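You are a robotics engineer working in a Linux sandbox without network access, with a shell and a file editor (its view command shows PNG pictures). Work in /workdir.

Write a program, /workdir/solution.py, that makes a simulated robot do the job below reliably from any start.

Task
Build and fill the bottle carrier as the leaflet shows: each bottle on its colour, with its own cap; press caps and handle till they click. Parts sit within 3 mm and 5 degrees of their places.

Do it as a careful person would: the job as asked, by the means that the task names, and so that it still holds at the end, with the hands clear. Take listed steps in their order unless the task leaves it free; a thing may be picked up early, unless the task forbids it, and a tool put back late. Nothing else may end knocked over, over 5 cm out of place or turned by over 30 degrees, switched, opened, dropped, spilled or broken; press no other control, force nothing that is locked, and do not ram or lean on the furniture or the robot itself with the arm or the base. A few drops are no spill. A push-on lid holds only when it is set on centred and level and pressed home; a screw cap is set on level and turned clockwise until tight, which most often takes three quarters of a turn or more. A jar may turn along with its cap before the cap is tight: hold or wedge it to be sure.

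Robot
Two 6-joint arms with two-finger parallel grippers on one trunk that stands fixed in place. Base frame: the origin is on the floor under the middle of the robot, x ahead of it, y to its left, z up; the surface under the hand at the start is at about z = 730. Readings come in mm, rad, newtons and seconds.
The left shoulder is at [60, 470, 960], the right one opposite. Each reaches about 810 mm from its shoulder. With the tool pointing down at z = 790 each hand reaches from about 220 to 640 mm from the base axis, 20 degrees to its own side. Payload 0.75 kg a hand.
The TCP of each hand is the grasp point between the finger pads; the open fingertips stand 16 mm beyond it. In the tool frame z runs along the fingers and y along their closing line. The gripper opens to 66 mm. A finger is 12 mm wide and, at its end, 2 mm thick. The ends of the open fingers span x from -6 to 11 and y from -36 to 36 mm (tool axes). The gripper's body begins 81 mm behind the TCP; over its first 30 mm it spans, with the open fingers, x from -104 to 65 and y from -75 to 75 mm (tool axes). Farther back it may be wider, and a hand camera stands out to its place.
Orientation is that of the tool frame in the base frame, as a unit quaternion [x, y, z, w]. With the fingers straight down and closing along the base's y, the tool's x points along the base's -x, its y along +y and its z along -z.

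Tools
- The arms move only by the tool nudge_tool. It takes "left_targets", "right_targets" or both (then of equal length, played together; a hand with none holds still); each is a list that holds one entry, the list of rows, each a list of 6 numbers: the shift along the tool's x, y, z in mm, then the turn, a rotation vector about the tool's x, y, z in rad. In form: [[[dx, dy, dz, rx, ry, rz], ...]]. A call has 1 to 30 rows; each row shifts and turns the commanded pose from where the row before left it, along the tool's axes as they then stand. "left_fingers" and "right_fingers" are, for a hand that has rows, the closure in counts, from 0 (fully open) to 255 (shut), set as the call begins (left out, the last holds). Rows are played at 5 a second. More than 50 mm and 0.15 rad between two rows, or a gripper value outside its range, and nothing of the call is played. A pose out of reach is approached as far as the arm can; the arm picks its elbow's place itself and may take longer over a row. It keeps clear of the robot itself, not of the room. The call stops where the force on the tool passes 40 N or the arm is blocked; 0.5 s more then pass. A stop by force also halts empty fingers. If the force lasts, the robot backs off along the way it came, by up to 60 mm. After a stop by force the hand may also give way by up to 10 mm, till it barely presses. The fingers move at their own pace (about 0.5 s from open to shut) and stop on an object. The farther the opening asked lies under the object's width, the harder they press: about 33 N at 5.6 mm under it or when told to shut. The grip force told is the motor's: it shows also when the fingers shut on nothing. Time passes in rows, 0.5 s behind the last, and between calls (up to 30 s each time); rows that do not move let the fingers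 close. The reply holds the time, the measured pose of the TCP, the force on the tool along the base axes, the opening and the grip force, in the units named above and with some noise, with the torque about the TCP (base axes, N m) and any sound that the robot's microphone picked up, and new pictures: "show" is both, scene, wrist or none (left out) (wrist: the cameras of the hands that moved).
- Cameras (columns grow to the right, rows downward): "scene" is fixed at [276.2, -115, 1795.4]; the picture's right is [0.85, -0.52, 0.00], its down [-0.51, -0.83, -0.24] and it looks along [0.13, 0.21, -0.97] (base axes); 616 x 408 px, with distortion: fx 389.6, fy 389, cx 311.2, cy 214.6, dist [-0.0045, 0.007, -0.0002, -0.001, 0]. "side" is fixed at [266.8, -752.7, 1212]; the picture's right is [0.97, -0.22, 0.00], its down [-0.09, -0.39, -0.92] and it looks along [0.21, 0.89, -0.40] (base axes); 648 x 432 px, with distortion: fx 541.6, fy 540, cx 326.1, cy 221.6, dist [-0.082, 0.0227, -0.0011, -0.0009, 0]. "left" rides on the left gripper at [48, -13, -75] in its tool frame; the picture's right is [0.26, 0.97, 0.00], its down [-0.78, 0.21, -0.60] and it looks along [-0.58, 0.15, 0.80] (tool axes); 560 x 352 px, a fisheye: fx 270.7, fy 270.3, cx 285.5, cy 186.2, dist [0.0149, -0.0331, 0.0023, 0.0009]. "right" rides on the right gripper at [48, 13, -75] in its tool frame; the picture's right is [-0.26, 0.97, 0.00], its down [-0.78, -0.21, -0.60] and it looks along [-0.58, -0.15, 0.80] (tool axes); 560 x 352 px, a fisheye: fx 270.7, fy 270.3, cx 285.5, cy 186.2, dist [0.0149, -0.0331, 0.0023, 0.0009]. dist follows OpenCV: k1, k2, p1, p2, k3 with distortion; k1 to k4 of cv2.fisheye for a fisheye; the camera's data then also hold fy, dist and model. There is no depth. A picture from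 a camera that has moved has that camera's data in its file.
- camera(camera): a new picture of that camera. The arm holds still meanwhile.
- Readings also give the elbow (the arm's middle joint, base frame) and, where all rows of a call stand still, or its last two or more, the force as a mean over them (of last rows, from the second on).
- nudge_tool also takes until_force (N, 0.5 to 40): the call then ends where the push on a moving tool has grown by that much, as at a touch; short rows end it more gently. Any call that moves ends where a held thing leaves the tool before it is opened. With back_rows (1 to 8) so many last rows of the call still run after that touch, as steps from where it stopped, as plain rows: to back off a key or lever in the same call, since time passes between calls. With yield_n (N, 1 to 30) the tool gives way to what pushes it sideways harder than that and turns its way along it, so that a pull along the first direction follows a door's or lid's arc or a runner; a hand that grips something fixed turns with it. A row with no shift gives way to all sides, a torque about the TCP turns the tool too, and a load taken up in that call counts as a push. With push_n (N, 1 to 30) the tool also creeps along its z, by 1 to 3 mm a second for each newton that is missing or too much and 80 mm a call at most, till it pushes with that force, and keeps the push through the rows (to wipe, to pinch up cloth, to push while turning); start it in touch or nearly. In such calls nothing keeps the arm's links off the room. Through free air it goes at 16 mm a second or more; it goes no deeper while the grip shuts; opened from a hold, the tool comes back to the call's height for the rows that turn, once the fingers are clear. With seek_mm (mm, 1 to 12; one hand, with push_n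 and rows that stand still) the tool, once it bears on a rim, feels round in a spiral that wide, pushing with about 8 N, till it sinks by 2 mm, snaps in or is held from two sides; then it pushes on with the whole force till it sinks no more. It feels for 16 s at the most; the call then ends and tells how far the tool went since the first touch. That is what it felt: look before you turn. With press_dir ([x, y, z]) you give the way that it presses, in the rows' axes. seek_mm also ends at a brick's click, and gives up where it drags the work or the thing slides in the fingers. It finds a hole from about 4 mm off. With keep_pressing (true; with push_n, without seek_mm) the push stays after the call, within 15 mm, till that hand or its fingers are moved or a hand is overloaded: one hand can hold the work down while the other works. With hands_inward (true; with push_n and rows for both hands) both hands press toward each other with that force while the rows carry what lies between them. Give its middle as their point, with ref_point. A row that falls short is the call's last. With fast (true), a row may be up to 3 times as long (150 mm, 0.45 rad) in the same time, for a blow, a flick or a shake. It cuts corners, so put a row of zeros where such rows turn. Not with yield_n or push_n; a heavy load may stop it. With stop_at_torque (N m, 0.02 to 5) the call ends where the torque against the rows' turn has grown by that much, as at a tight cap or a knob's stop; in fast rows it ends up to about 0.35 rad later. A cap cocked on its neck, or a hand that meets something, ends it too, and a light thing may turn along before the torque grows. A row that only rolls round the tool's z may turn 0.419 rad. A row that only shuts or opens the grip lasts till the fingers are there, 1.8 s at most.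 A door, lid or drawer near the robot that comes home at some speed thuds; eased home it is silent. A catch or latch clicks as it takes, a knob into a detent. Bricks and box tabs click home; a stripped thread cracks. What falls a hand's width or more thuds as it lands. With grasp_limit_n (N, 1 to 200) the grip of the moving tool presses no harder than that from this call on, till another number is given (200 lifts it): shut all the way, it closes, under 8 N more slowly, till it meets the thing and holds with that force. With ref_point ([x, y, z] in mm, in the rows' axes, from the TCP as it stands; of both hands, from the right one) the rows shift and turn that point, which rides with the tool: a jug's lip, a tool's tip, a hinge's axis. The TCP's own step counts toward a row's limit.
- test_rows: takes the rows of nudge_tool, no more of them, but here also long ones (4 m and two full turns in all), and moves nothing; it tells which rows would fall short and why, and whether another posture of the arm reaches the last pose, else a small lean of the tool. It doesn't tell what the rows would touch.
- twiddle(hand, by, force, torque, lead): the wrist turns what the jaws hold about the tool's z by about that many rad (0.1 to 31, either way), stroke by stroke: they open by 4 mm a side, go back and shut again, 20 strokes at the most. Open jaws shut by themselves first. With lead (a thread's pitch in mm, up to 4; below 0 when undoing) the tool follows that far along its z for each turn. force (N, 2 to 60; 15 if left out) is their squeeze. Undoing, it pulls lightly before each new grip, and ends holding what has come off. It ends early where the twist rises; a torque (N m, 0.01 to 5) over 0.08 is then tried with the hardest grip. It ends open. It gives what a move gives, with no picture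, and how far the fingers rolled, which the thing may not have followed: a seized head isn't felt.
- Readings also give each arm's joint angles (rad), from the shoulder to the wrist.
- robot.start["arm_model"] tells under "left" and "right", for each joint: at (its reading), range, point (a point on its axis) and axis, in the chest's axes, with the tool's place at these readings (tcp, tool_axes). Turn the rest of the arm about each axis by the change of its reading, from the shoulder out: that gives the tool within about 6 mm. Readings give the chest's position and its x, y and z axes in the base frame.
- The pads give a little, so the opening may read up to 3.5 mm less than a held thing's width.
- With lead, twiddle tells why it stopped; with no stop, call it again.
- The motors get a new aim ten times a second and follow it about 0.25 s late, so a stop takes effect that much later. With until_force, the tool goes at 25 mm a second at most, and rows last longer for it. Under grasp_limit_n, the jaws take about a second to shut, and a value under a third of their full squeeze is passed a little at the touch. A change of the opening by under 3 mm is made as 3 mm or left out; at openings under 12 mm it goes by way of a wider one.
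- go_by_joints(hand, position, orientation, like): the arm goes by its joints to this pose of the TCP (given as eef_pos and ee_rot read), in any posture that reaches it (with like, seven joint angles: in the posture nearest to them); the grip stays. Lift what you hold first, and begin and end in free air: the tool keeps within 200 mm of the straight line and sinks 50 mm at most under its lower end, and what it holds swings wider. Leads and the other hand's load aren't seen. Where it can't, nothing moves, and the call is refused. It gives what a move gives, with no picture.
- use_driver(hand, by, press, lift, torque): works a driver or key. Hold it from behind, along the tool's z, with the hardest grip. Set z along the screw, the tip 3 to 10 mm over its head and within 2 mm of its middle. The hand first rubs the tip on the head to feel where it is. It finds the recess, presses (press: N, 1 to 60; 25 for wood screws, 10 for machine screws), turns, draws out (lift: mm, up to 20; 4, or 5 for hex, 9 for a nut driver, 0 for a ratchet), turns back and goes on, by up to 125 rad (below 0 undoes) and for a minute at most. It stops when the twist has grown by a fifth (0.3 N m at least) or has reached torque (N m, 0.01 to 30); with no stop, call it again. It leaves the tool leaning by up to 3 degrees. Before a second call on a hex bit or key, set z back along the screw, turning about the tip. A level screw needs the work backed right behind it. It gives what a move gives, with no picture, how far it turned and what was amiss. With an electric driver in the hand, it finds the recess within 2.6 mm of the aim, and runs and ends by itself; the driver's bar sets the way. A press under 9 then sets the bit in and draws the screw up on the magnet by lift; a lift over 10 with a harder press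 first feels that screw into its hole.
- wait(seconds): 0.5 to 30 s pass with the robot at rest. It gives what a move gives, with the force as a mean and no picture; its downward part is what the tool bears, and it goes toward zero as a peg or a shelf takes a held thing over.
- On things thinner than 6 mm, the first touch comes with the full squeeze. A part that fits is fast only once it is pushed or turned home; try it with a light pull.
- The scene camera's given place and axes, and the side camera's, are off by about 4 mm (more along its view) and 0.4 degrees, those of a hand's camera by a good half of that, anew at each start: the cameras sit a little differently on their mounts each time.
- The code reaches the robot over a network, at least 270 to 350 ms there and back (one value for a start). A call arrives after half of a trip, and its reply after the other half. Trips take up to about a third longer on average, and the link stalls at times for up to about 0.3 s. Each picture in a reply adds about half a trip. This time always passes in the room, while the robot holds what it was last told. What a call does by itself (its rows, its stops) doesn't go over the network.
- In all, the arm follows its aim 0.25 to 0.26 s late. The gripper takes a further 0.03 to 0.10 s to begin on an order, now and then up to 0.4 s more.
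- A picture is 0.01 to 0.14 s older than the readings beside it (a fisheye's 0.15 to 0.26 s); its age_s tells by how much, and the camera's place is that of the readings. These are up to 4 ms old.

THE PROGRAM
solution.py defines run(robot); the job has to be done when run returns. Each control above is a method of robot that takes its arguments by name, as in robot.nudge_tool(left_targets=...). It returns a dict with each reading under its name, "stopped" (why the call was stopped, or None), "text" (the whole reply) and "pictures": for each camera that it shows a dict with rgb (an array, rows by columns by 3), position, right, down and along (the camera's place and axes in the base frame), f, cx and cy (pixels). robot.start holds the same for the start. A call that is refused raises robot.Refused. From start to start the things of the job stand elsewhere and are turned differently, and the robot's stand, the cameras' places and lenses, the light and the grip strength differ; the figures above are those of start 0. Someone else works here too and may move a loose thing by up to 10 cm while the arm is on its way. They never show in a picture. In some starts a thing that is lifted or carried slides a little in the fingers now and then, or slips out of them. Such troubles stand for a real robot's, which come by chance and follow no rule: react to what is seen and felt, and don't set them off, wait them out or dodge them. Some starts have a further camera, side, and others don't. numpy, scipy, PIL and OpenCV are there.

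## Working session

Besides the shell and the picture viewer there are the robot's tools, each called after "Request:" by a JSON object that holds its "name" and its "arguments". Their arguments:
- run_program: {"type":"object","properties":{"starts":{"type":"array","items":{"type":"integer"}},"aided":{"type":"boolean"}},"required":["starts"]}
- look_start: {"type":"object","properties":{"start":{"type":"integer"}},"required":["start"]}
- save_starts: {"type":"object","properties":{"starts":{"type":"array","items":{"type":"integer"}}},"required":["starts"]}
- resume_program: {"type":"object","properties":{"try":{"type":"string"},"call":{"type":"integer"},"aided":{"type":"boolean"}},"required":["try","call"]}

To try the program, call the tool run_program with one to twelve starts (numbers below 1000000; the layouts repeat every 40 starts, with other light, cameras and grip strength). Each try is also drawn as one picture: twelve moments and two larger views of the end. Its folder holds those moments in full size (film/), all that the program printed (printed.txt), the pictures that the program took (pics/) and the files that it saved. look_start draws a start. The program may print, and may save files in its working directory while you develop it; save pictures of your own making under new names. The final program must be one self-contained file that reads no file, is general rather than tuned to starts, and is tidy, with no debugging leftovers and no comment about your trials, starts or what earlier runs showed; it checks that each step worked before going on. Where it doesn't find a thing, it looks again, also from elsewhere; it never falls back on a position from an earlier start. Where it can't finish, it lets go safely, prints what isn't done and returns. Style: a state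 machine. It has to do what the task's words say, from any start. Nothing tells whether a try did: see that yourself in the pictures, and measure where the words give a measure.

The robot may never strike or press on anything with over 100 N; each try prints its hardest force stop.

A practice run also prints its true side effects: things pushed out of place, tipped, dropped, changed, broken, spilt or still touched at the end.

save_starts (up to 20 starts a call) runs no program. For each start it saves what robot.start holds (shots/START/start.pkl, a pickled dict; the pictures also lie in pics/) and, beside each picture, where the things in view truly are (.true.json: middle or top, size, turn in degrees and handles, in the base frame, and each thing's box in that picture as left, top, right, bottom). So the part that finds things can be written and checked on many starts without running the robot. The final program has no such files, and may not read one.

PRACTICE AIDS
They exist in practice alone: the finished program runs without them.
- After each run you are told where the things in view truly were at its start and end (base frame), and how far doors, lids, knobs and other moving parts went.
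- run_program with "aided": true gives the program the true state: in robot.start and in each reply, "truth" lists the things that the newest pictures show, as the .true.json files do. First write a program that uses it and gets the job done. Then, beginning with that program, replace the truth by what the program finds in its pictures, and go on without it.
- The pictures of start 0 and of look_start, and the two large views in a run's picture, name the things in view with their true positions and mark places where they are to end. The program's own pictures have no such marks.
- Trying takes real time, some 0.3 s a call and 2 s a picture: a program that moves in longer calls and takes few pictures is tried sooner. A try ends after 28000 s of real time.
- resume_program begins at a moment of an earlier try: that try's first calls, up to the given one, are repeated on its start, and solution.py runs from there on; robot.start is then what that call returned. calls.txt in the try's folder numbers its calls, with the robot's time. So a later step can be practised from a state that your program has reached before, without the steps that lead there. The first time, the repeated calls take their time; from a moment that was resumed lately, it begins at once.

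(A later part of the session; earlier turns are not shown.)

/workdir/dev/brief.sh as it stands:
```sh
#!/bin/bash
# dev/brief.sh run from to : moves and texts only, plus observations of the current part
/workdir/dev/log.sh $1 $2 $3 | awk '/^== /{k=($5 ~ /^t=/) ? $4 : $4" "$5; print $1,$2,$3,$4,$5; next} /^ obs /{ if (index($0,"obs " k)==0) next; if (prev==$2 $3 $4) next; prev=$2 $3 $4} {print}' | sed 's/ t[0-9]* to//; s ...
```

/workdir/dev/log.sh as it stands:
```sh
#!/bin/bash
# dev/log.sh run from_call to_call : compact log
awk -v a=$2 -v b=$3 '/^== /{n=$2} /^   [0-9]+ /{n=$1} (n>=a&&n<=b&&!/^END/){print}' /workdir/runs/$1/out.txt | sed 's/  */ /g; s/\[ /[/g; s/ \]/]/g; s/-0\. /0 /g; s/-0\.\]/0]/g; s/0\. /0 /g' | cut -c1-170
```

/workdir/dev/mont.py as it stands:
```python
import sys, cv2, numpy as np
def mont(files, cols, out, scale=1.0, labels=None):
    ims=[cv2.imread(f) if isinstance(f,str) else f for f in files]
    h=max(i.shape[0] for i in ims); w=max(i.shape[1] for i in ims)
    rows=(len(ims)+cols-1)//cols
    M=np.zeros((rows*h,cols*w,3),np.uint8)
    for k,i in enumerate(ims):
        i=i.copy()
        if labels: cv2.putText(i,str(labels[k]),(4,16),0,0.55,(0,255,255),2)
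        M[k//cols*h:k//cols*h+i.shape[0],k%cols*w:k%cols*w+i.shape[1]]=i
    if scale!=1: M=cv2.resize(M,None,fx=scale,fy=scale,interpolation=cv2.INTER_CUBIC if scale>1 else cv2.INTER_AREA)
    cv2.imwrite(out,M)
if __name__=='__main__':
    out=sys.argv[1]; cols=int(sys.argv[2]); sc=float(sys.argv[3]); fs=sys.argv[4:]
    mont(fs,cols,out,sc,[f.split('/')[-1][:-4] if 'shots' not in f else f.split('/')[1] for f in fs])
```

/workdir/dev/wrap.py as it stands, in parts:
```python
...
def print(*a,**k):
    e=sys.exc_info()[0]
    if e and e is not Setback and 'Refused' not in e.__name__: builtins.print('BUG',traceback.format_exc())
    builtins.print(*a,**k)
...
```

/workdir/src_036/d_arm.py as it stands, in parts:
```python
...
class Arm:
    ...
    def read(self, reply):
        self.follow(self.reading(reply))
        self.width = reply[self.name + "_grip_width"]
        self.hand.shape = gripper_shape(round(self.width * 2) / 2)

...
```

View /tmp/m.png

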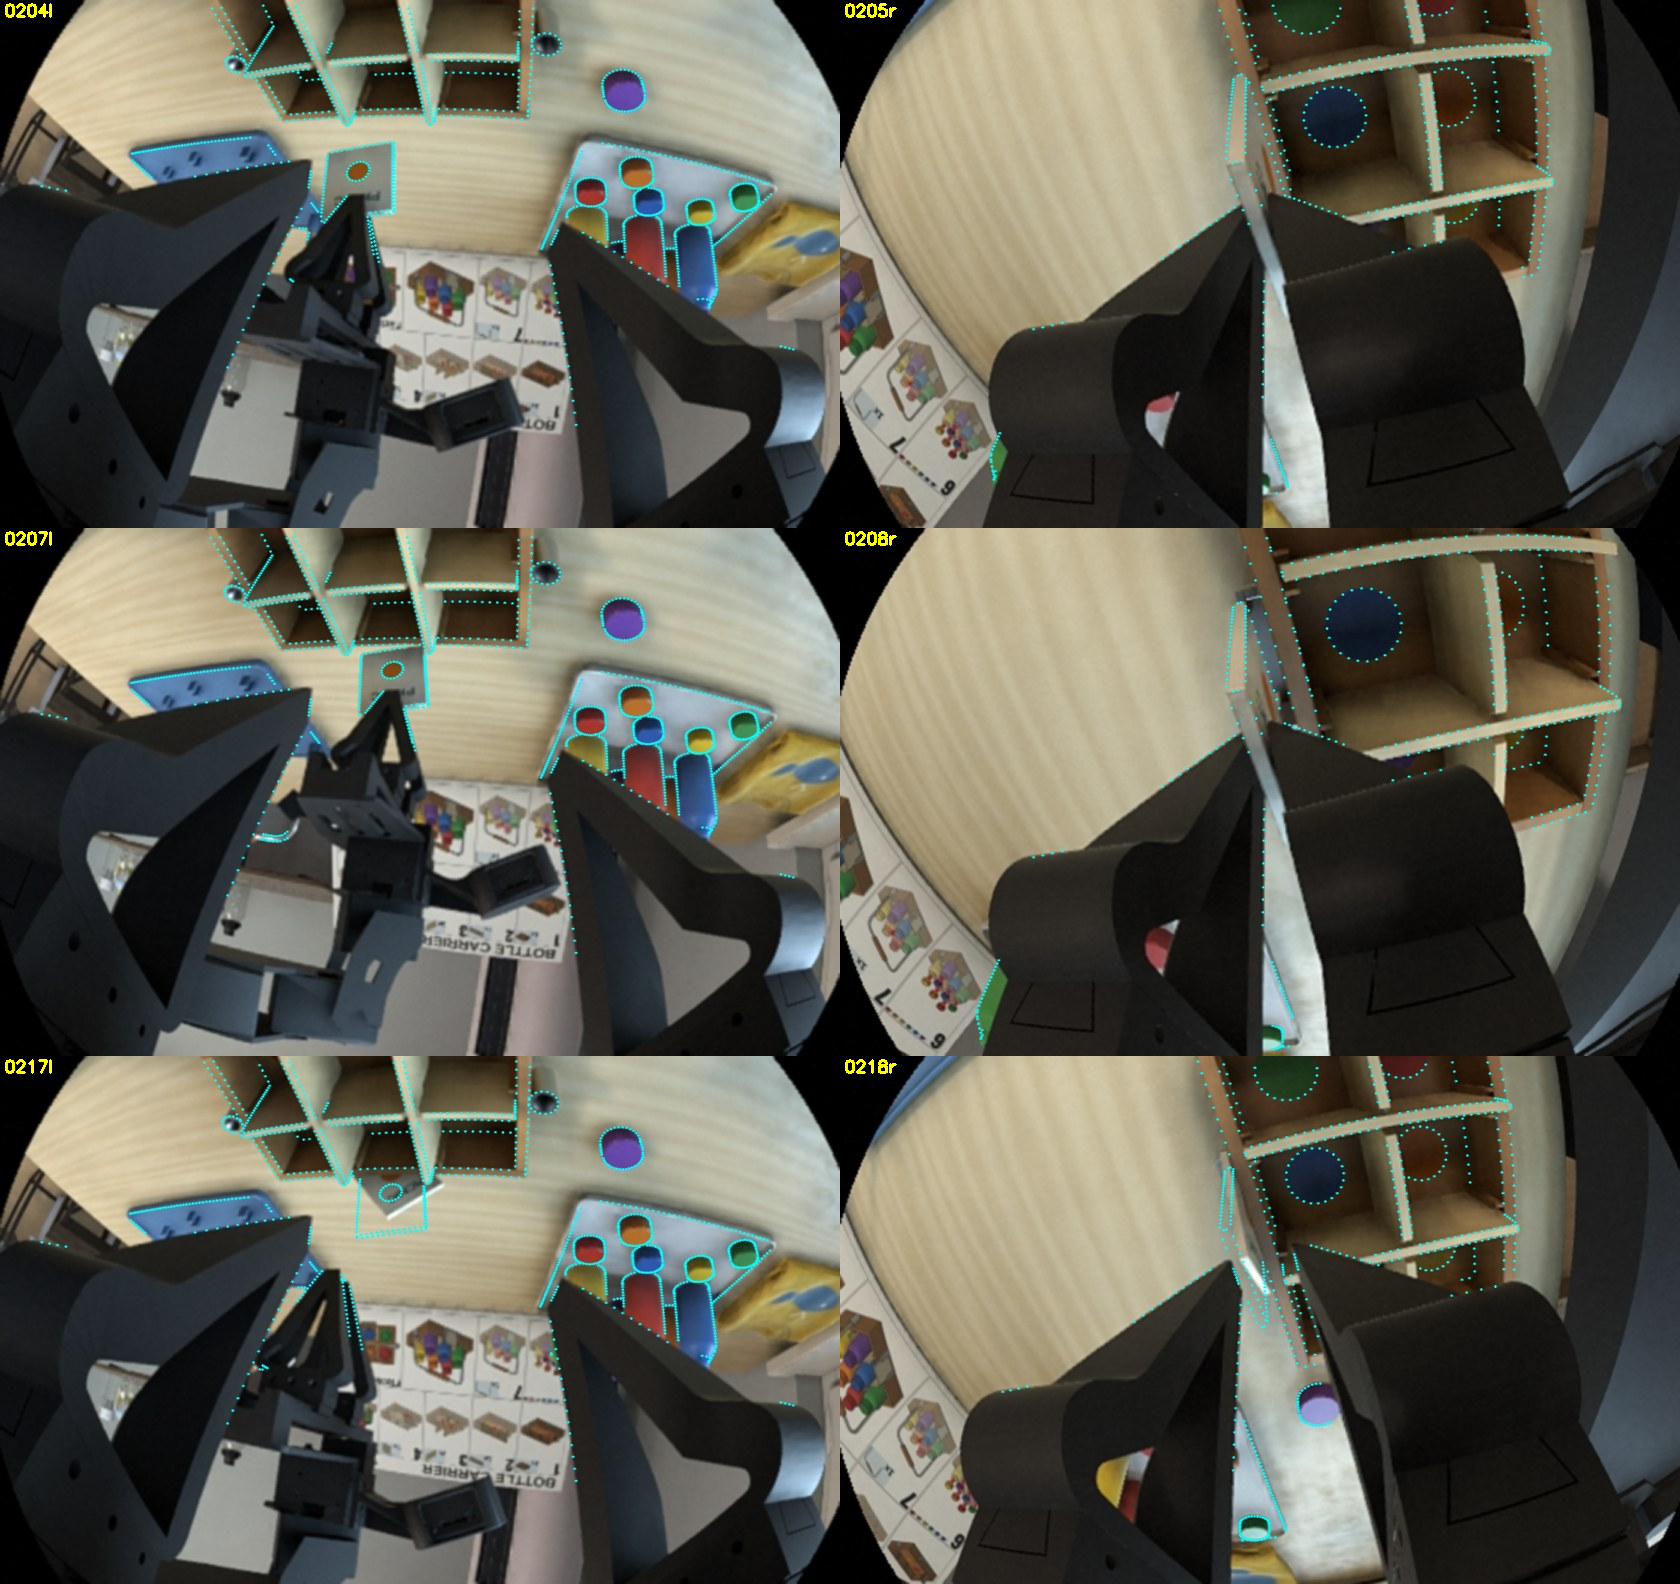

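```bash
cd /workdir; cat > dev/ins.py <<'E'
import glob,re,sys,collections
import numpy as np
R=collections.defaultdict(list)
for f in sorted(glob.glob('/workdir/runs/*/out.txt')):
    run=f.split('/')[-2]
    if int(run[:3])<int(sys.argv[1]): continue
    L=open(f).read().split('\n'); cur=None
    for i,l in enumerate(L):
        if l.startswith('== '):
            w=l.split()
            if cur and w[2]!='insert':
                nxt=[x for x in L[i:i+60] if x.startswith(('CHECK','release:'))][:1]
                R[cur[0]].append((run,cur[1],cur[2],w[2],nxt)); cur=None
            if w[2]=='insert' and ('divider' in l or 'plate' in l) and not cur: cur=[w[3],w[1],[]]
        elif cur and re.match(r'   \d+ [lr] t',l):
            m=re.findall(r'\[([^\]]*)\]',l)
            if len(m)>3: cur[2].append([float(x) for x in m[3].split()]+[' 4 [' in l or ' 8 [' in l])
for k,v in R.items():
    print(k,len(v))
    for run,n,h,nx,c in v:
        if not h: continue
        if h[-1][2]>3 or sum(x[3] for x in h)>2 or (c and 'True' not in c[0]):
            print('  ',run,n,' '.join(f'{x[2]:.0f}'+'*'*x[3] for x in h),nx,c and c[0][:70])
E
python dev/ins.py 20; grep -n "WALL_TOP\|^FLOOR\|WALL\b" src/b_shapes.py | head -8; sed -n '/def carrier_shape/,/^def /p;/def plate_shape/,/^def /p;/def board_shape/,/^def /p' src/b_shapes.py
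```

```text
long 80
   026_start3 79 51 50 48 42 41 38 34 29 25* 15 2 release CHECK long divider False False [-0.4  2.3 -0.1  1.5 -0.1 -0.1] 
   026_start3 122 50 47 46 46 45 39 42 39 36 30 25* 21 20* 20* 20 release CHECK long divider False False [  6.4   1.3  23.3  -1.  -12.1   0.5] 
   026_start4 78 49 48 49 43 45 41 38* 36 30 27* 17 15* 4 2* 2 release CHECK long divider True False [-0.5  0.1  0.2  0.2  0.2  0.1] 
   027_start7 100 54 52 53 52 44 41 36 31 22 10 3 4* 3* 3 release CHECK long divider True False [ 0.1  0.1 -0.2 -0.1 -0.1  0.1] 
   028_start22 85 55 55 51 53 52 42 41 38 31 23 9 4 4* 4* 4 release CHECK long divider True False [ 0.5 -1.7 -0.1 -1.5  0.2 -0.2] 
   029_start29 81 56 49 52 42 43 38 30 22 10 4 4* 4* 4 release CHECK long divider True False [ 0.3  0.6  0.7  0.4  0.2 -0. ] 
   030_start29 82 56 54 53 43 40 35 29 21 9 4 5* 5* 4 release CHECK long divider True False [0.4 0.5 0.7 0.3 0.2 0. ] 
   030_start33 139 56 52 54 52 52 51 52 45 39* 41 39 32 27 25* 14 12* 2 release CHECK long divider True False [ 0.7 -0.5 -0.4 -0.2  0.3 -0.1] 
   031_start49 79 57 52 40 39 35 29 21 9 4 4* 4* 4 release CHECK long divider False False [-10.6  -0.9  21.9   0.   14.    0.7] 
   032_start15 82 55 55 41 42 40 34 32* 26 15 14* 4 3* 2 release CHECK long divider True False [ 0.   0.4  0.  -0.1  0.1 -0.1] 
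   035_start27 125 54 43 43 39 34 31* 27 22* 13 4 -0* -0 release CHECK long divider True False [-0.   0.2  0.2  0.5  0.2 -0. ] 
short 139
   026_start4 143 47 45 45 40 43 42 38* 36 32* 29 25* 24 24* 23* 23 release CHECK short divider False False [-3.6  0.3 27.8  0.9 11.1 -0. ] 
   027_start0 119 52 55 55 55 53 53 53 46 37* 43 38 31 26 16 15* 14* 14 release CHECK short divider False False [ 1.1  0.5  3.   0.4 -0.   0. ] 
   027_start7 162 55 55 43 42 38 31 23 12 1 release CHECK short divider False False [-0.5 16.8  3.4 16.4  0.  -0.2] 
   027_start9 139 54 53 53 53 39 42 36 29 19 7 0 release CHECK short divider False False [ 0.1  7.9  1.1  8.1 -0.1 -0. ] 
   028_start18 141 55 54 52 52 51 48 42* 42 39 30 26 22* 20 20* 19* 19 release CHECK short divider False False [ 2.7  0.1  8.9  0.3 -0.6  0.1] 
   028_start18 202 54 52 52 52 51 52 42 42 38 32 26 26* 25 21* 20* 20 release CHECK short divider False False [ 11.7   1.1  31.3   0.4 -11.3   0.5] 
   036_start37 141 55 44 41 39 33 30* 27 25* 14 12* 4 1* 0 release CHECK short divider True False [-0.5 -0.4  0.2  0.3 -0.4  0. ] 
   036_start38 158 54 52 49 50 49 50 42 41 38 37 35* 34* 34 release CHECK short divider False False [  6.2   1.7  31.9   0.4 -10.4   1.2] 
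name 73
   026_start3 243 31 30 30 30 25 25 22 16 10 7 1 release CHECK name plate False False [-0.3  2.5 -0.2  1.8 -0.6 -0.1] 
   026_start4 205 31 30 29 29 28 28 25 25 21 16 10 8 2 release CHECK name plate False False [-0.1  3.5 -0.4  3.3 -0.9  0. ] 
   026_start4 235 26 26 26 26 26 26 26 recover CHECK name plate True False [-1.1 -0.2 -0.4  2.   0.1 -0.3] 
   030_start29 321 43 42 42 36 35 32 29 recover []
   030_start29 336 41 41 40 35 34 30 recover []
   032_start12 182 34 35 31 31* 31* 31 release CHECK name plate False False [-0.9  0.9 23.5 -0.8 12.  -0.6] 
   035_start29 264 42 41 40 40 37 37 38 recover []
   035_start29 279 42 42 40 40 35 35 34 recover []
   035_start29 294 41 41 39 36 35 34 33 recover []
   035_start29 335 41 41 40 40 36 35 34 recover []
   035_start29 350 41 40 40 40 39 34 32 recover []
   035_start29 365 41 41 39 35 34 31 29 recover []
   038_start62 208 36 36 32 30* 31* 34 release release: the name plate is not where it was left
135:FLOOR, WALL_TOP, WALL_X, WALL_Y, WALL = 7.2, 49.7, 94.0, 64.0, 7.6
143:    x, y = WALL_X + WALL, WALL_Y + WALL
144:    for z in (FLOOR, WALL_TOP):
146:    for z in (0, WALL_TOP):
149:        shape.line(corner, corner + [0, 0, WALL_TOP])
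158:        shape.box((-x, side * WALL_Y, 0), (x, side * y, WALL_TOP))
159:        shape.box((side * WALL_X, -y, 0), (side * x, y, WALL_TOP))
def carrier_shape():
    """The origin is under the middle of the dots, x is the long way and the plate's holder is at -y."""
    shape = Shape()
    x, y = WALL_X + WALL, WALL_Y + WALL
    for z in (FLOOR, WALL_TOP):
        shape.loop(rectangle((-WALL_X, WALL_X), (-WALL_Y, WALL_Y), z), 6)
    for z in (0, WALL_TOP):
        shape.loop(rectangle((-x, x), (-y, y), z), 6)
    for corner in rectangle((-x, x), (-y, y), 0):
        shape.line(corner, corner + [0, 0, WALL_TOP])
    for colour, dot in DOTS.items():
        shape.ring((*dot, FLOOR), 16.9)
        shape.patch(colour, circle((*dot, FLOOR), 9, 5), 1 / 6)
        shape.patch(colour, circle((*dot, FLOOR), 25, 6), -1 / 9)
    shape.patch("wood", field((-32, 32), (-33, 33), FLOOR, (2, 3)), 0.2)
    shape.box((-x, -y, 0), (x, y, FLOOR))
    shape.box((-28, -81, 7), (28, -y, 37))
    for side in (-1, 1):
        shape.box((-x, side * WALL_Y, 0), (x, side * y, WALL_TOP))
        shape.box((side * WALL_X, -y, 0), (side * x, y, WALL_TOP))
        shape.ring((side * SOCKET_X, 0, 50), 9, 16)
        shape.barrel(side * SOCKET_X, 0, [(15, 9), (50, 9)])
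    return shape


def board_shape(length, thickness, height, slots=(), slot_span=(0, 0)):
def board_shape(length, thickness, height, slots=(), slot_span=(0, 0)):
    """The origin is the middle of the lower edge."""
    shape = Shape()
    x, y = (-length / 2, length / 2), (-thickness / 2, thickness / 2)
    for z in (0, height):
        shape.loop(rectangle(x, y, z), 4)
    for corner in rectangle(x, y, 0):
        shape.line(corner, corner + [0, 0, height], 3)
    for slot in slots:
        shape.edges = shape.edges[(abs(shape.edges[:, 0] - slot) > 7) | (abs(shape.edges[:, 2] - slot_span[0]) > 30)]
        for side, face in product((-3, 3), y):
            shape.line((slot + side, face, slot_span[0]), (slot + side, face, slot_span[1]), 4)
    shape.box((x[0], y[0], 0), (x[1], y[1], height))
    return shape


def plate_shape():
def plate_shape():
    """Both faces show a dot below the name."""
    shape = board_shape(50, 4, 58)
    for face in (-2, 2):
        shape.dot((0, face, 22.2), 8.4)
    shape.patch("orange", circle((0, 22.2, 0), 4, 4)[:, [0, 2, 1]], 0.6)
    shape.patch("orange", circle((0, 22.2, 0), 17, 6)[:, [0, 2, 1]], -0.6)
    return shape


BOTTLE = ((0, 25.0), (78, 25.05), (83, 24.0), (88, 21.4), (96, 16.4))
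NECK_RADIUS, BOTTLE_TOP = 13.5, 106.0


def bottle_shape(colour):
```

```bash
cd /workdir; awk '$4=="camera"{printf "%s ",$1}' runs/037_start59/calls.txt | cut -c1-300; echo; ls runs/037_start59/pics | grep png | sed -n 5,60p | tr '\n' ' '; sed -n 60,100p runs/037_start59/calls.txt | awk '{printf "%s:%s:%s ",$1,$2,substr($4,1,3)}'
```

```text
6 12 14 16 18 20 25 27 29 32 34 37 39 50 52 54 56 59 61 63 67 69 78 79 81 82 101 102 107 108 112 113 117 118 122 123 127 128 132 134 143 144 146 147 161 162 166 168 178 179 181 182 194 195 199 201 207 208 210 211 222 223 227 229 237 238 240 241 256 257 264 266 275 276 278 279 285 286 290 292 302 303

007_left.png 015_right.png 018_left.png 021_left.png 024_left.png 026_left.png 033_right.png 036_right.png 039_right.png 043_left.png 047_left.png 051_left.png 053_left.png 068_left.png 070_left.png 073_left.png 075_left.png 079_right.png 082_right.png 084_right.png 089_right.png 092_right.png 103_left.png 104_right.png 106_left.png 107_right.png 128_left.png 129_right.png 135_left.png 136_right.png 141_left.png 142_right.png 147_left.png 148_right.png 153_left.png 154_right.png 159_left.png 160_right.png 164_left.png 166_left.png 176_left.png 177_right.png 179_left.png 180_right.png 195_left.png 196_right.png 201_right.png 203_right.png 214_left.png 215_right.png 217_left.png 218_right.png 230_left.png 231_right.png 236_right.png 238_right.png 60:161.3:nud 61:161.7:cam 62:167.3:nud 63:167.7:cam 64:169.2:go_ 65:170.8:nud 66:177.9:nud 67:178.2:cam 68:180.8:nud 69:181.1:cam 70:183.0:nud 71:184.1:nud 72:185.5:nud 73:187.4:nud 74:194.5:nud 75:196.7:nud 76:204.0:nud 77:205.1:go_ 78:205.5:cam 79:206.1:cam 80:208.3:nud 81:208.7:cam 82:209.3:cam 83:211.1:nud 84:212.2:nud 85:213.2:nud 86:214.3:nud 87:215.4:nud 88:216.4:nud 89:217.7:nud 90:218.9:nud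 91:220.0:nud 92:221.0:nud 93:222.1:nud 94:223.4:nud 95:224.7:nud 96:225.9:nud 97:227.1:nud 98:228.2:nud 99:229.7:nud 100:231.7:nud 
```

```bash
cd /workdir/dev; python mont.py /tmp/m.png 2 1.3 ../runs/037_start59/pics/{106_left,107_right,128_left,129_right}.png; cd ..; dev/brief.sh 031_start49 70 100 | tail -32;  dev/brief.sh 036_start38 150 176 | tail -24
```

```text
== 70 carry long divider
 72 r [318 -59 861] err [0.6 0.1 -0.9] 0.2d F [1 0 1] [-2.1 0.7 79]
 73 l [221 32 966] err [0.2 0.9 0.1] 0.4d F [-1 5 0] 
 obs long divider 0075l+0076r q=0.91 [0.3 1.8 0.6 0.3 0.1 -0.3]
 77 r [317 -59 840] err [0.1 0.1 -1.5] 0.4d F [-2 -2 1] [-2.1 -0.2 57.7]
 obs long divider 0078l+0079r q=0.93 [-0.1 0 -0.1 0 0 0]
== 79 insert long divider
 80 r [317 -59 835] err [3.1 1.9 2.5] 0.4d F [-1 0 1] [-4 3.6 57.2]
 81 r [317 -59 835] err [1 0.8 -1.8] 0.5d F [-1 -1 1] [-2.7 0.6 52.4]
 82 r [317 -59 823] err [-0.3 -0.3 -2.5] 1.0d F [-1 -1 2] [-1.5 -1 39.5]
 83 r [317 -63 823] err [-1.3 0.8 -2.9] 1.0d F [3 5 -4] [1.3 -2.2 39.1]
 84 r [317 -61 821] err [-1.1 -1.3 -1.7] 0.6d F [-1 -2 -1] [3.1 -1.7 35.2]
 85 r [317 -59 818] err [-0.4 -1.1 -0.8] 0.7d F [-1 -2 -2] [2.8 -1.2 29.2]
 86 r [317 -58 811] err [-1.2 -0.6 -1.9] 1.0d F [-1 -3 2] [1.9 -2 20.9]
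 87 r [317 -58 799] err [-1.3 -0.9 -2.4] 0.7d F [-2 -3 2] [1.7 -2 8.6]
 88 r [317 -58 788] err [-0.6 1.3 3.1] 0.5d F [-4 -9 13] [-0.9 -1.1 3.9]
 89 r [317 -58 788] err [-0.5 1.8 3.1] 0.8d F [-5 -7 16] 4 [-1.5 -1.1 4.2]
 90 r [317 -58 788] err [-0.5 1.9 3.1] 0.8d F [-4 -7 18] 8 [-1.6 -1.1 4.2]
 91 r [317 -58 791] err [-0.7 1.9 0.1] 0.6d F [-3 -3 7] [-1.6 -1.2 4.1]
== 91 release long divider
 92 r fingers 189 w 16.8 F 0.0
 93 r [316 -56 851] err [-1.7 -0.1 -1.2] 0.1d F [3 3 -4] 
 obs long divider 0094l+0095r q=0.44 [-1.9 1.4 2.4 -0.7 1 -1.4]
== 95 check long divider
CHECK long divider False False [-10.6 -0.9 21.9 0 14 0.7] 
== 95 choose long divider
== 95 grasp long divider
 97 l [300 330 1000] err [0.2 -0.7 0.9] 0.2d F [3 -1 0] 
 98 r [312 -2 885] err [-0.6 -0.8 -1.6] 0.3d F [-3 -4 0] 
 obs long divider 0099r q=0.90 [0.2 -0.3 0.1 0 0 0.2]
 100 r [312 4 833] err [-0.5 0.8 0.2] 0.3d F [0 -1 2] 
 obs long divider 0101r q=0.89 [0.2 -0.2 0.1 0 0.1 0]
== 158 insert short divider
 159 r [335 -16 848] err [-0.9 -0.6 -0.9] 0.4d F [-1 0 1] [1.1 -0.4 53.6]
 160 r [335 -16 848] err [0.1 -1.5 -2.9] 0.3d F [-1 -2 0] [2.2 -1.5 51.6]
 161 r [335 -16 848] err [-0.3 -2.2 -5.1] 0.4d F [-3 -4 0] [1.7 -2.3 49.4]
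 162 r [335 -16 848] err [-0.5 0.9 -5.1] 0.7d F [0 0 1] [1.3 1.3 49.5]
 163 r [335 -16 848] err [-0.3 -1.1 -5.2] 0.3d F [-2 -2 1] [1.6 -1.1 49.4]
 164 r [335 -16 848] err [0.4 -1.1 -5] 0.2d F [-1 -3 0] [2.5 -1.1 49.5]
 165 r [335 -16 836] err [2.6 1.6 -0.1] 0.9d F [0 0 1] [4.6 2.4 42.4]
 166 r [331 -16 836] err [6.5 0.2 -1.1] 1.4d F [6 7 -3] [4.6 1.5 41.4]
 167 r [335 -16 830] err [5.7 1 0.9] 1.4d F [-2 -7 2] [4.6 2 38.2]
 168 r [339 -16 821] err [2 2.9 7] 1.4d F [-6 -11 10] [1 3.4 37.2]
 169 r [339 -16 821] err [0.8 2.8 4.5] 1.1d F [-4 -6 11] 4 [-0.5 3.1 34.9]
 170 r [339 -16 821] err [0.6 2.7 3.8] 1.0d F [-5 -10 14] 8 [-0.7 3 34.2]
 171 r [339 -16 825] err [0.5 2.7 0] 0.8d F [-3 -4 4] [-0.9 2.8 34.2]
== 171 release short divider
 172 r fingers 189 w 16.8 F 0.0
 173 r [340 -13 886] err [-0.3 -0.6 0.3] 0.2d F [0 1 -3] 
 obs short divider 0174l q=0.79 [0.1 0 0 0 0 -0.1]
 obs short divider 0175r q=0.82 [-0.1 0.2 0 0.1 0 0]
 obs short divider 0174l+0175r q=0.81 [-6.5 1 -2.1 0.2 10.2 0.7]
== 175 check short divider
CHECK short divider False False [6.2 1.7 31.9 0.4 -10.4 1.2] 
== 175 choose short divider
== 175 grasp short divider
```

View /tmp/m.png

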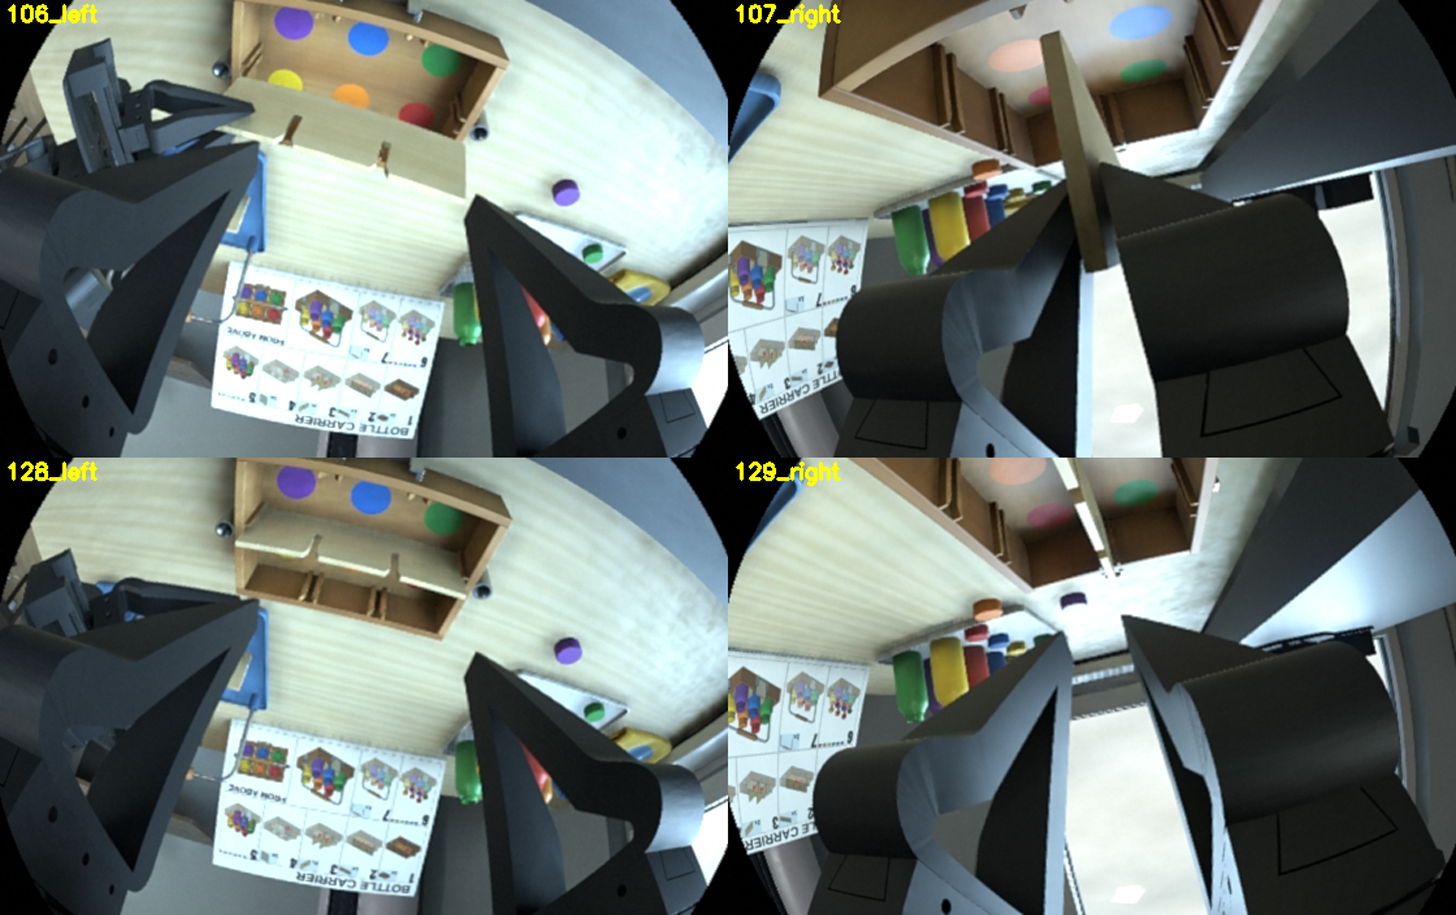

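```bash
cd /workdir/dev; python - <<'E'
import cv2,numpy as np
P='../runs/037_start59/pics/'
ims=[cv2.resize(cv2.imread(P+n+'.png')[0:200,130:430],None,fx=2.6,fy=2.6,interpolation=cv2.INTER_CUBIC) for n in('128_left','135_left','136_right','195_left')]
cv2.imwrite('/tmp/m.png',np.vstack([np.hstack(ims[:2]),np.hstack(ims[2:])]))
E
```

```text
(no output)
```

View /tmp/m.png

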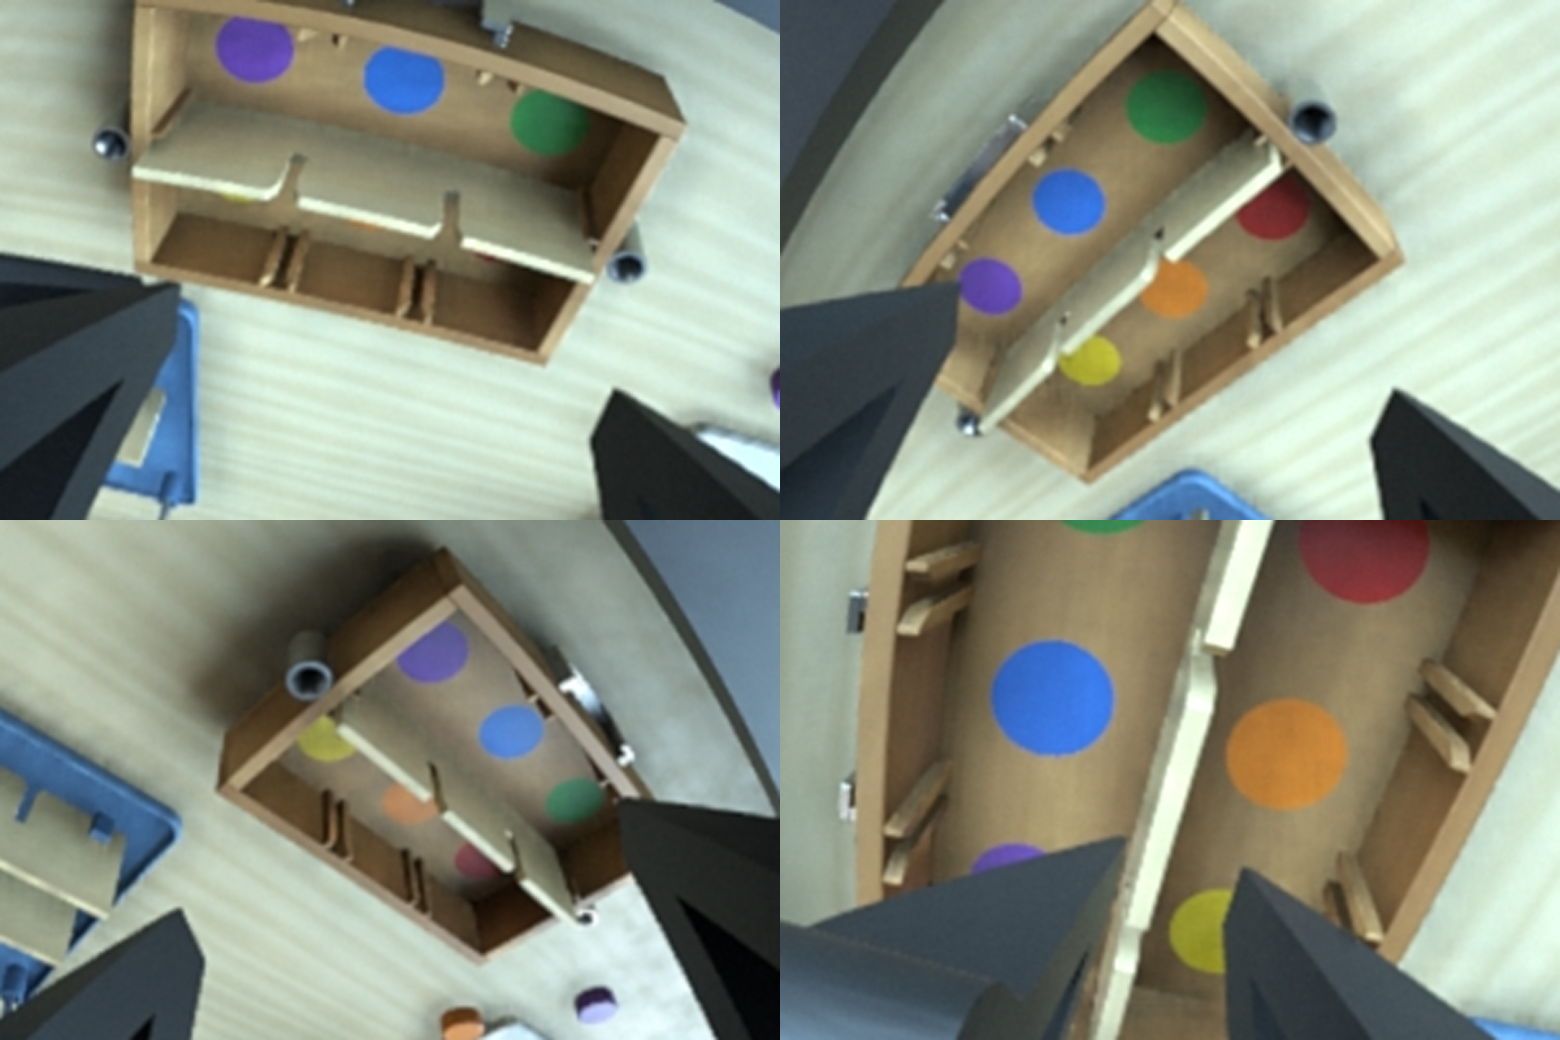

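```bash
cd /workdir; cat > dev/ins2.py <<'E'
import glob,re,sys,collections
import numpy as np
R=collections.defaultdict(list)
for f in sorted(glob.glob('/workdir/runs/*/out.txt')):
    run=f.split('/')[-2]
    if int(run[:3])<int(sys.argv[1]): continue
    L=open(f).read().split('\n'); cur=None
    for i,l in enumerate(L):
        if l.startswith('== '):
            w=l.split()
            if cur and w[2]!='insert':
                nxt=[x for x in L[i:i+60] if x.startswith(('CHECK','release:'))][:1]
                R[cur[0]].append((run,cur[1],cur[2],w[2],nxt)); cur=None
            if w[2]=='insert' and ('cap' in l or 'handle' in l) and not cur: cur=['cap' if 'cap' in l else 'handle',w[1],[]]
        elif cur and re.match(r'   \d+ [lr] t',l):
            m=re.findall(r'\[([^\]]*)\]',l)
            if len(m)>3: cur[2].append([float(x) for x in m[3].split()]+[' 4 [' in l or ' 8 [' in l])
for k,v in R.items():
    print(k,len(v), np.percentile([h[-1][2] for _,_,h,_,_ in v if h],[0,10,50,90,97,99,100]))
    for run,n,h,nx,c in v:
        if not h: continue
        if h[-1][2]>(7.3 if k=='cap' else 10):
            print('  ',run,n,' '.join(f'{x[2]:.0f}'+'*'*x[3] for x in h[-9:]),h[-1][:3],nx,c and c[0][:70])
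E
python dev/ins2.py 28
```

```text
cap 268 [ 0.3    2.6    4.1    5.2    5.4    6.259 16.9  ]
   028_start16 474 18 18 11 9 8 9 8* 8* 8 [0.9, -1.8, 7.8] release release: the yellow cap is not where it was left
   029_start25 601 20 17 16 15 15 15* 15* 15 [-0.2, -0.5, 14.8] release release: the orange cap is not where it was left
   032_start19 475 16 16 16* 16* 17 [-1.0, 0.0, 16.9] release CHECK yellow cap True False [-0.2 -0.2  1.2 -1.1  2.1  0. ] [ 0.3 -0.4
handle 40 [-0.5    0.69   1.3    2.01   2.366  2.705  2.9  ]
```

```bash
cd /workdir; dev/brief.sh 032_start19 466 490 | tail -24; echo; dev/brief.sh 029_start25 594 615 | tail -22
```

```text
 obs red bottle 0475r q=0.79 [0 0 0 0 0 0]
 obs purple cap 0475r q=0.35 REJ 
 obs carrier 0474l+0475r q=0.95 [-0.1 0.1 0 0 0 0]
 obs yellow bottle 0474l+0475r q=0.91 [-0.1 -0.1 0 0 0 0]
 obs yellow cap 0474l+0475r q=0.89 [-0.1 -0.2 0.2 -0.1 0.3 0]
== 475 insert yellow cap
 476 l [345 -35 872] err [0.2 0.5 -0.7] 0.3d F [4 -8 -1] [-0.2 0.5 16.2]
 477 l [345 -35 869] err [0.1 -0.2 2.9] 0.5d F [4 -5 -1] [0.2 -0.1 16.4]
 478 l [345 -35 869] err [-0.8 0 3] 0.4d F [-1 0 -1] 4 [-0.5 -0.6 16.5]
 479 l [345 -35 869] err [-1.7 0.2 2.3] 0.5d F [2 -3 2] 8 [-1.3 -1.2 15.7]
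 480 l [345 -35 871] err [-0.7 0.8 1.2] 0.3d F [-1 0 -2] [-1 0 16.9]
== 480 release yellow cap
 481 l fingers 74 w 47.0 F 0.1
 482 l [345 -34 933] err [-0.3 -0.8 2.1] 0.3d F [1 -1 -2] 
 obs yellow cap 0483l+0484r q=0.44 [0 -0.1 0 -0.2 0.2 0]
== 484 check yellow cap
CHECK yellow cap True False [-0.2 -0.2 1.2 -1.1 2.1 0] [0.3 -0.4 0]
== 484 press yellow cap
 485 l fingers 193 w 16.0 F 0.1
 486 l [345 -35 892] err [-1.1 -0.5 -1.1] 0.4d F [-4 7 -1] 
 487 l [345 -35 874] err [-1 -0.3 -0.6] 0.2d F [0 0 2] 
 488 l [345 -35 874] err [0.5 1.2 -3.6] 0.2d F [1 -1 2] 
 489 l [345 -35 874] err [0 1.7 -5.3] 0.3d F [-4 6 0] 
 490 l [345 -35 874] err [0.1 -0.2 -5.1] 0.3d F [0 0 0] 

 595 l [294 -13 896] err [5.3 4.3 -3.9] 0.5d F [-2 6 -1] 
 obs orange cap 0597l+0598r q=0.60 [0.8 -0.8 0.5 -2 -0.1 0]
 599 l [284 12 872] err [4.7 -0.2 1.3] 0.3d F [-2 5 1] [3.8 2.8 23.3]
 obs orange cap 0600l+0601r q=0.65 [-0.1 0.2 0.4 -0.5 0.4 0]
== 601 insert orange cap
 602 l [284 12 867] err [3.4 -0.9 3.5] 0.5d F [0 2 4] [3.2 1.4 20.5]
 603 l [284 12 867] err [0.8 -0.7 -0.4] 0.4d F [-1 5 3] [1.1 0 16.6]
 604 l [284 12 867] err [0.5 -0.7 -0.6] 0.6d F [2 -2 3] [0.9 -0.2 16.3]
 605 l [284 12 863] err [0 -0.6 1.5] 0.8d F [4 -6 12] [0.4 -0.5 14.9]
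 606 l [284 12 860] err [0 -0.7 4.5] 0.8d F [2 0 13] [0.4 -0.6 14.9]
 607 l [284 12 860] err [0 -0.7 4.4] 0.8d F [2 -1 16] 4 [0.5 -0.6 14.8]
 608 l [284 12 860] err [-0.1 -0.8 4.3] 0.8d F [0 1 18] 8 [0.4 -0.7 14.7]
 609 l [284 12 864] err [-0.5 -0.2 0.1] 0.8d F [5 -7 10] [-0.2 -0.5 14.8]
== 609 release orange cap
 610 l fingers 74 w 47.2 F 0.1
 611 l [283 11 925] err [-1.6 -0.7 3.2] 0.7d F [0 0 -2] 
 obs orange cap 0612l+0613r q=0.51 [0.1 0.1 0 0.3 -0.1 0]
release: the orange cap is not where it was left
== 613 recover orange cap
== 613 locate orange cap
 614 r [300 -330 1000] err [-0.4 -1.8 3.2] 0.4d F [4 2 2] 
 615 l [274 64 994] err [0.1 -1.9 1.2] 0.4d F [3 -7 2] 
```

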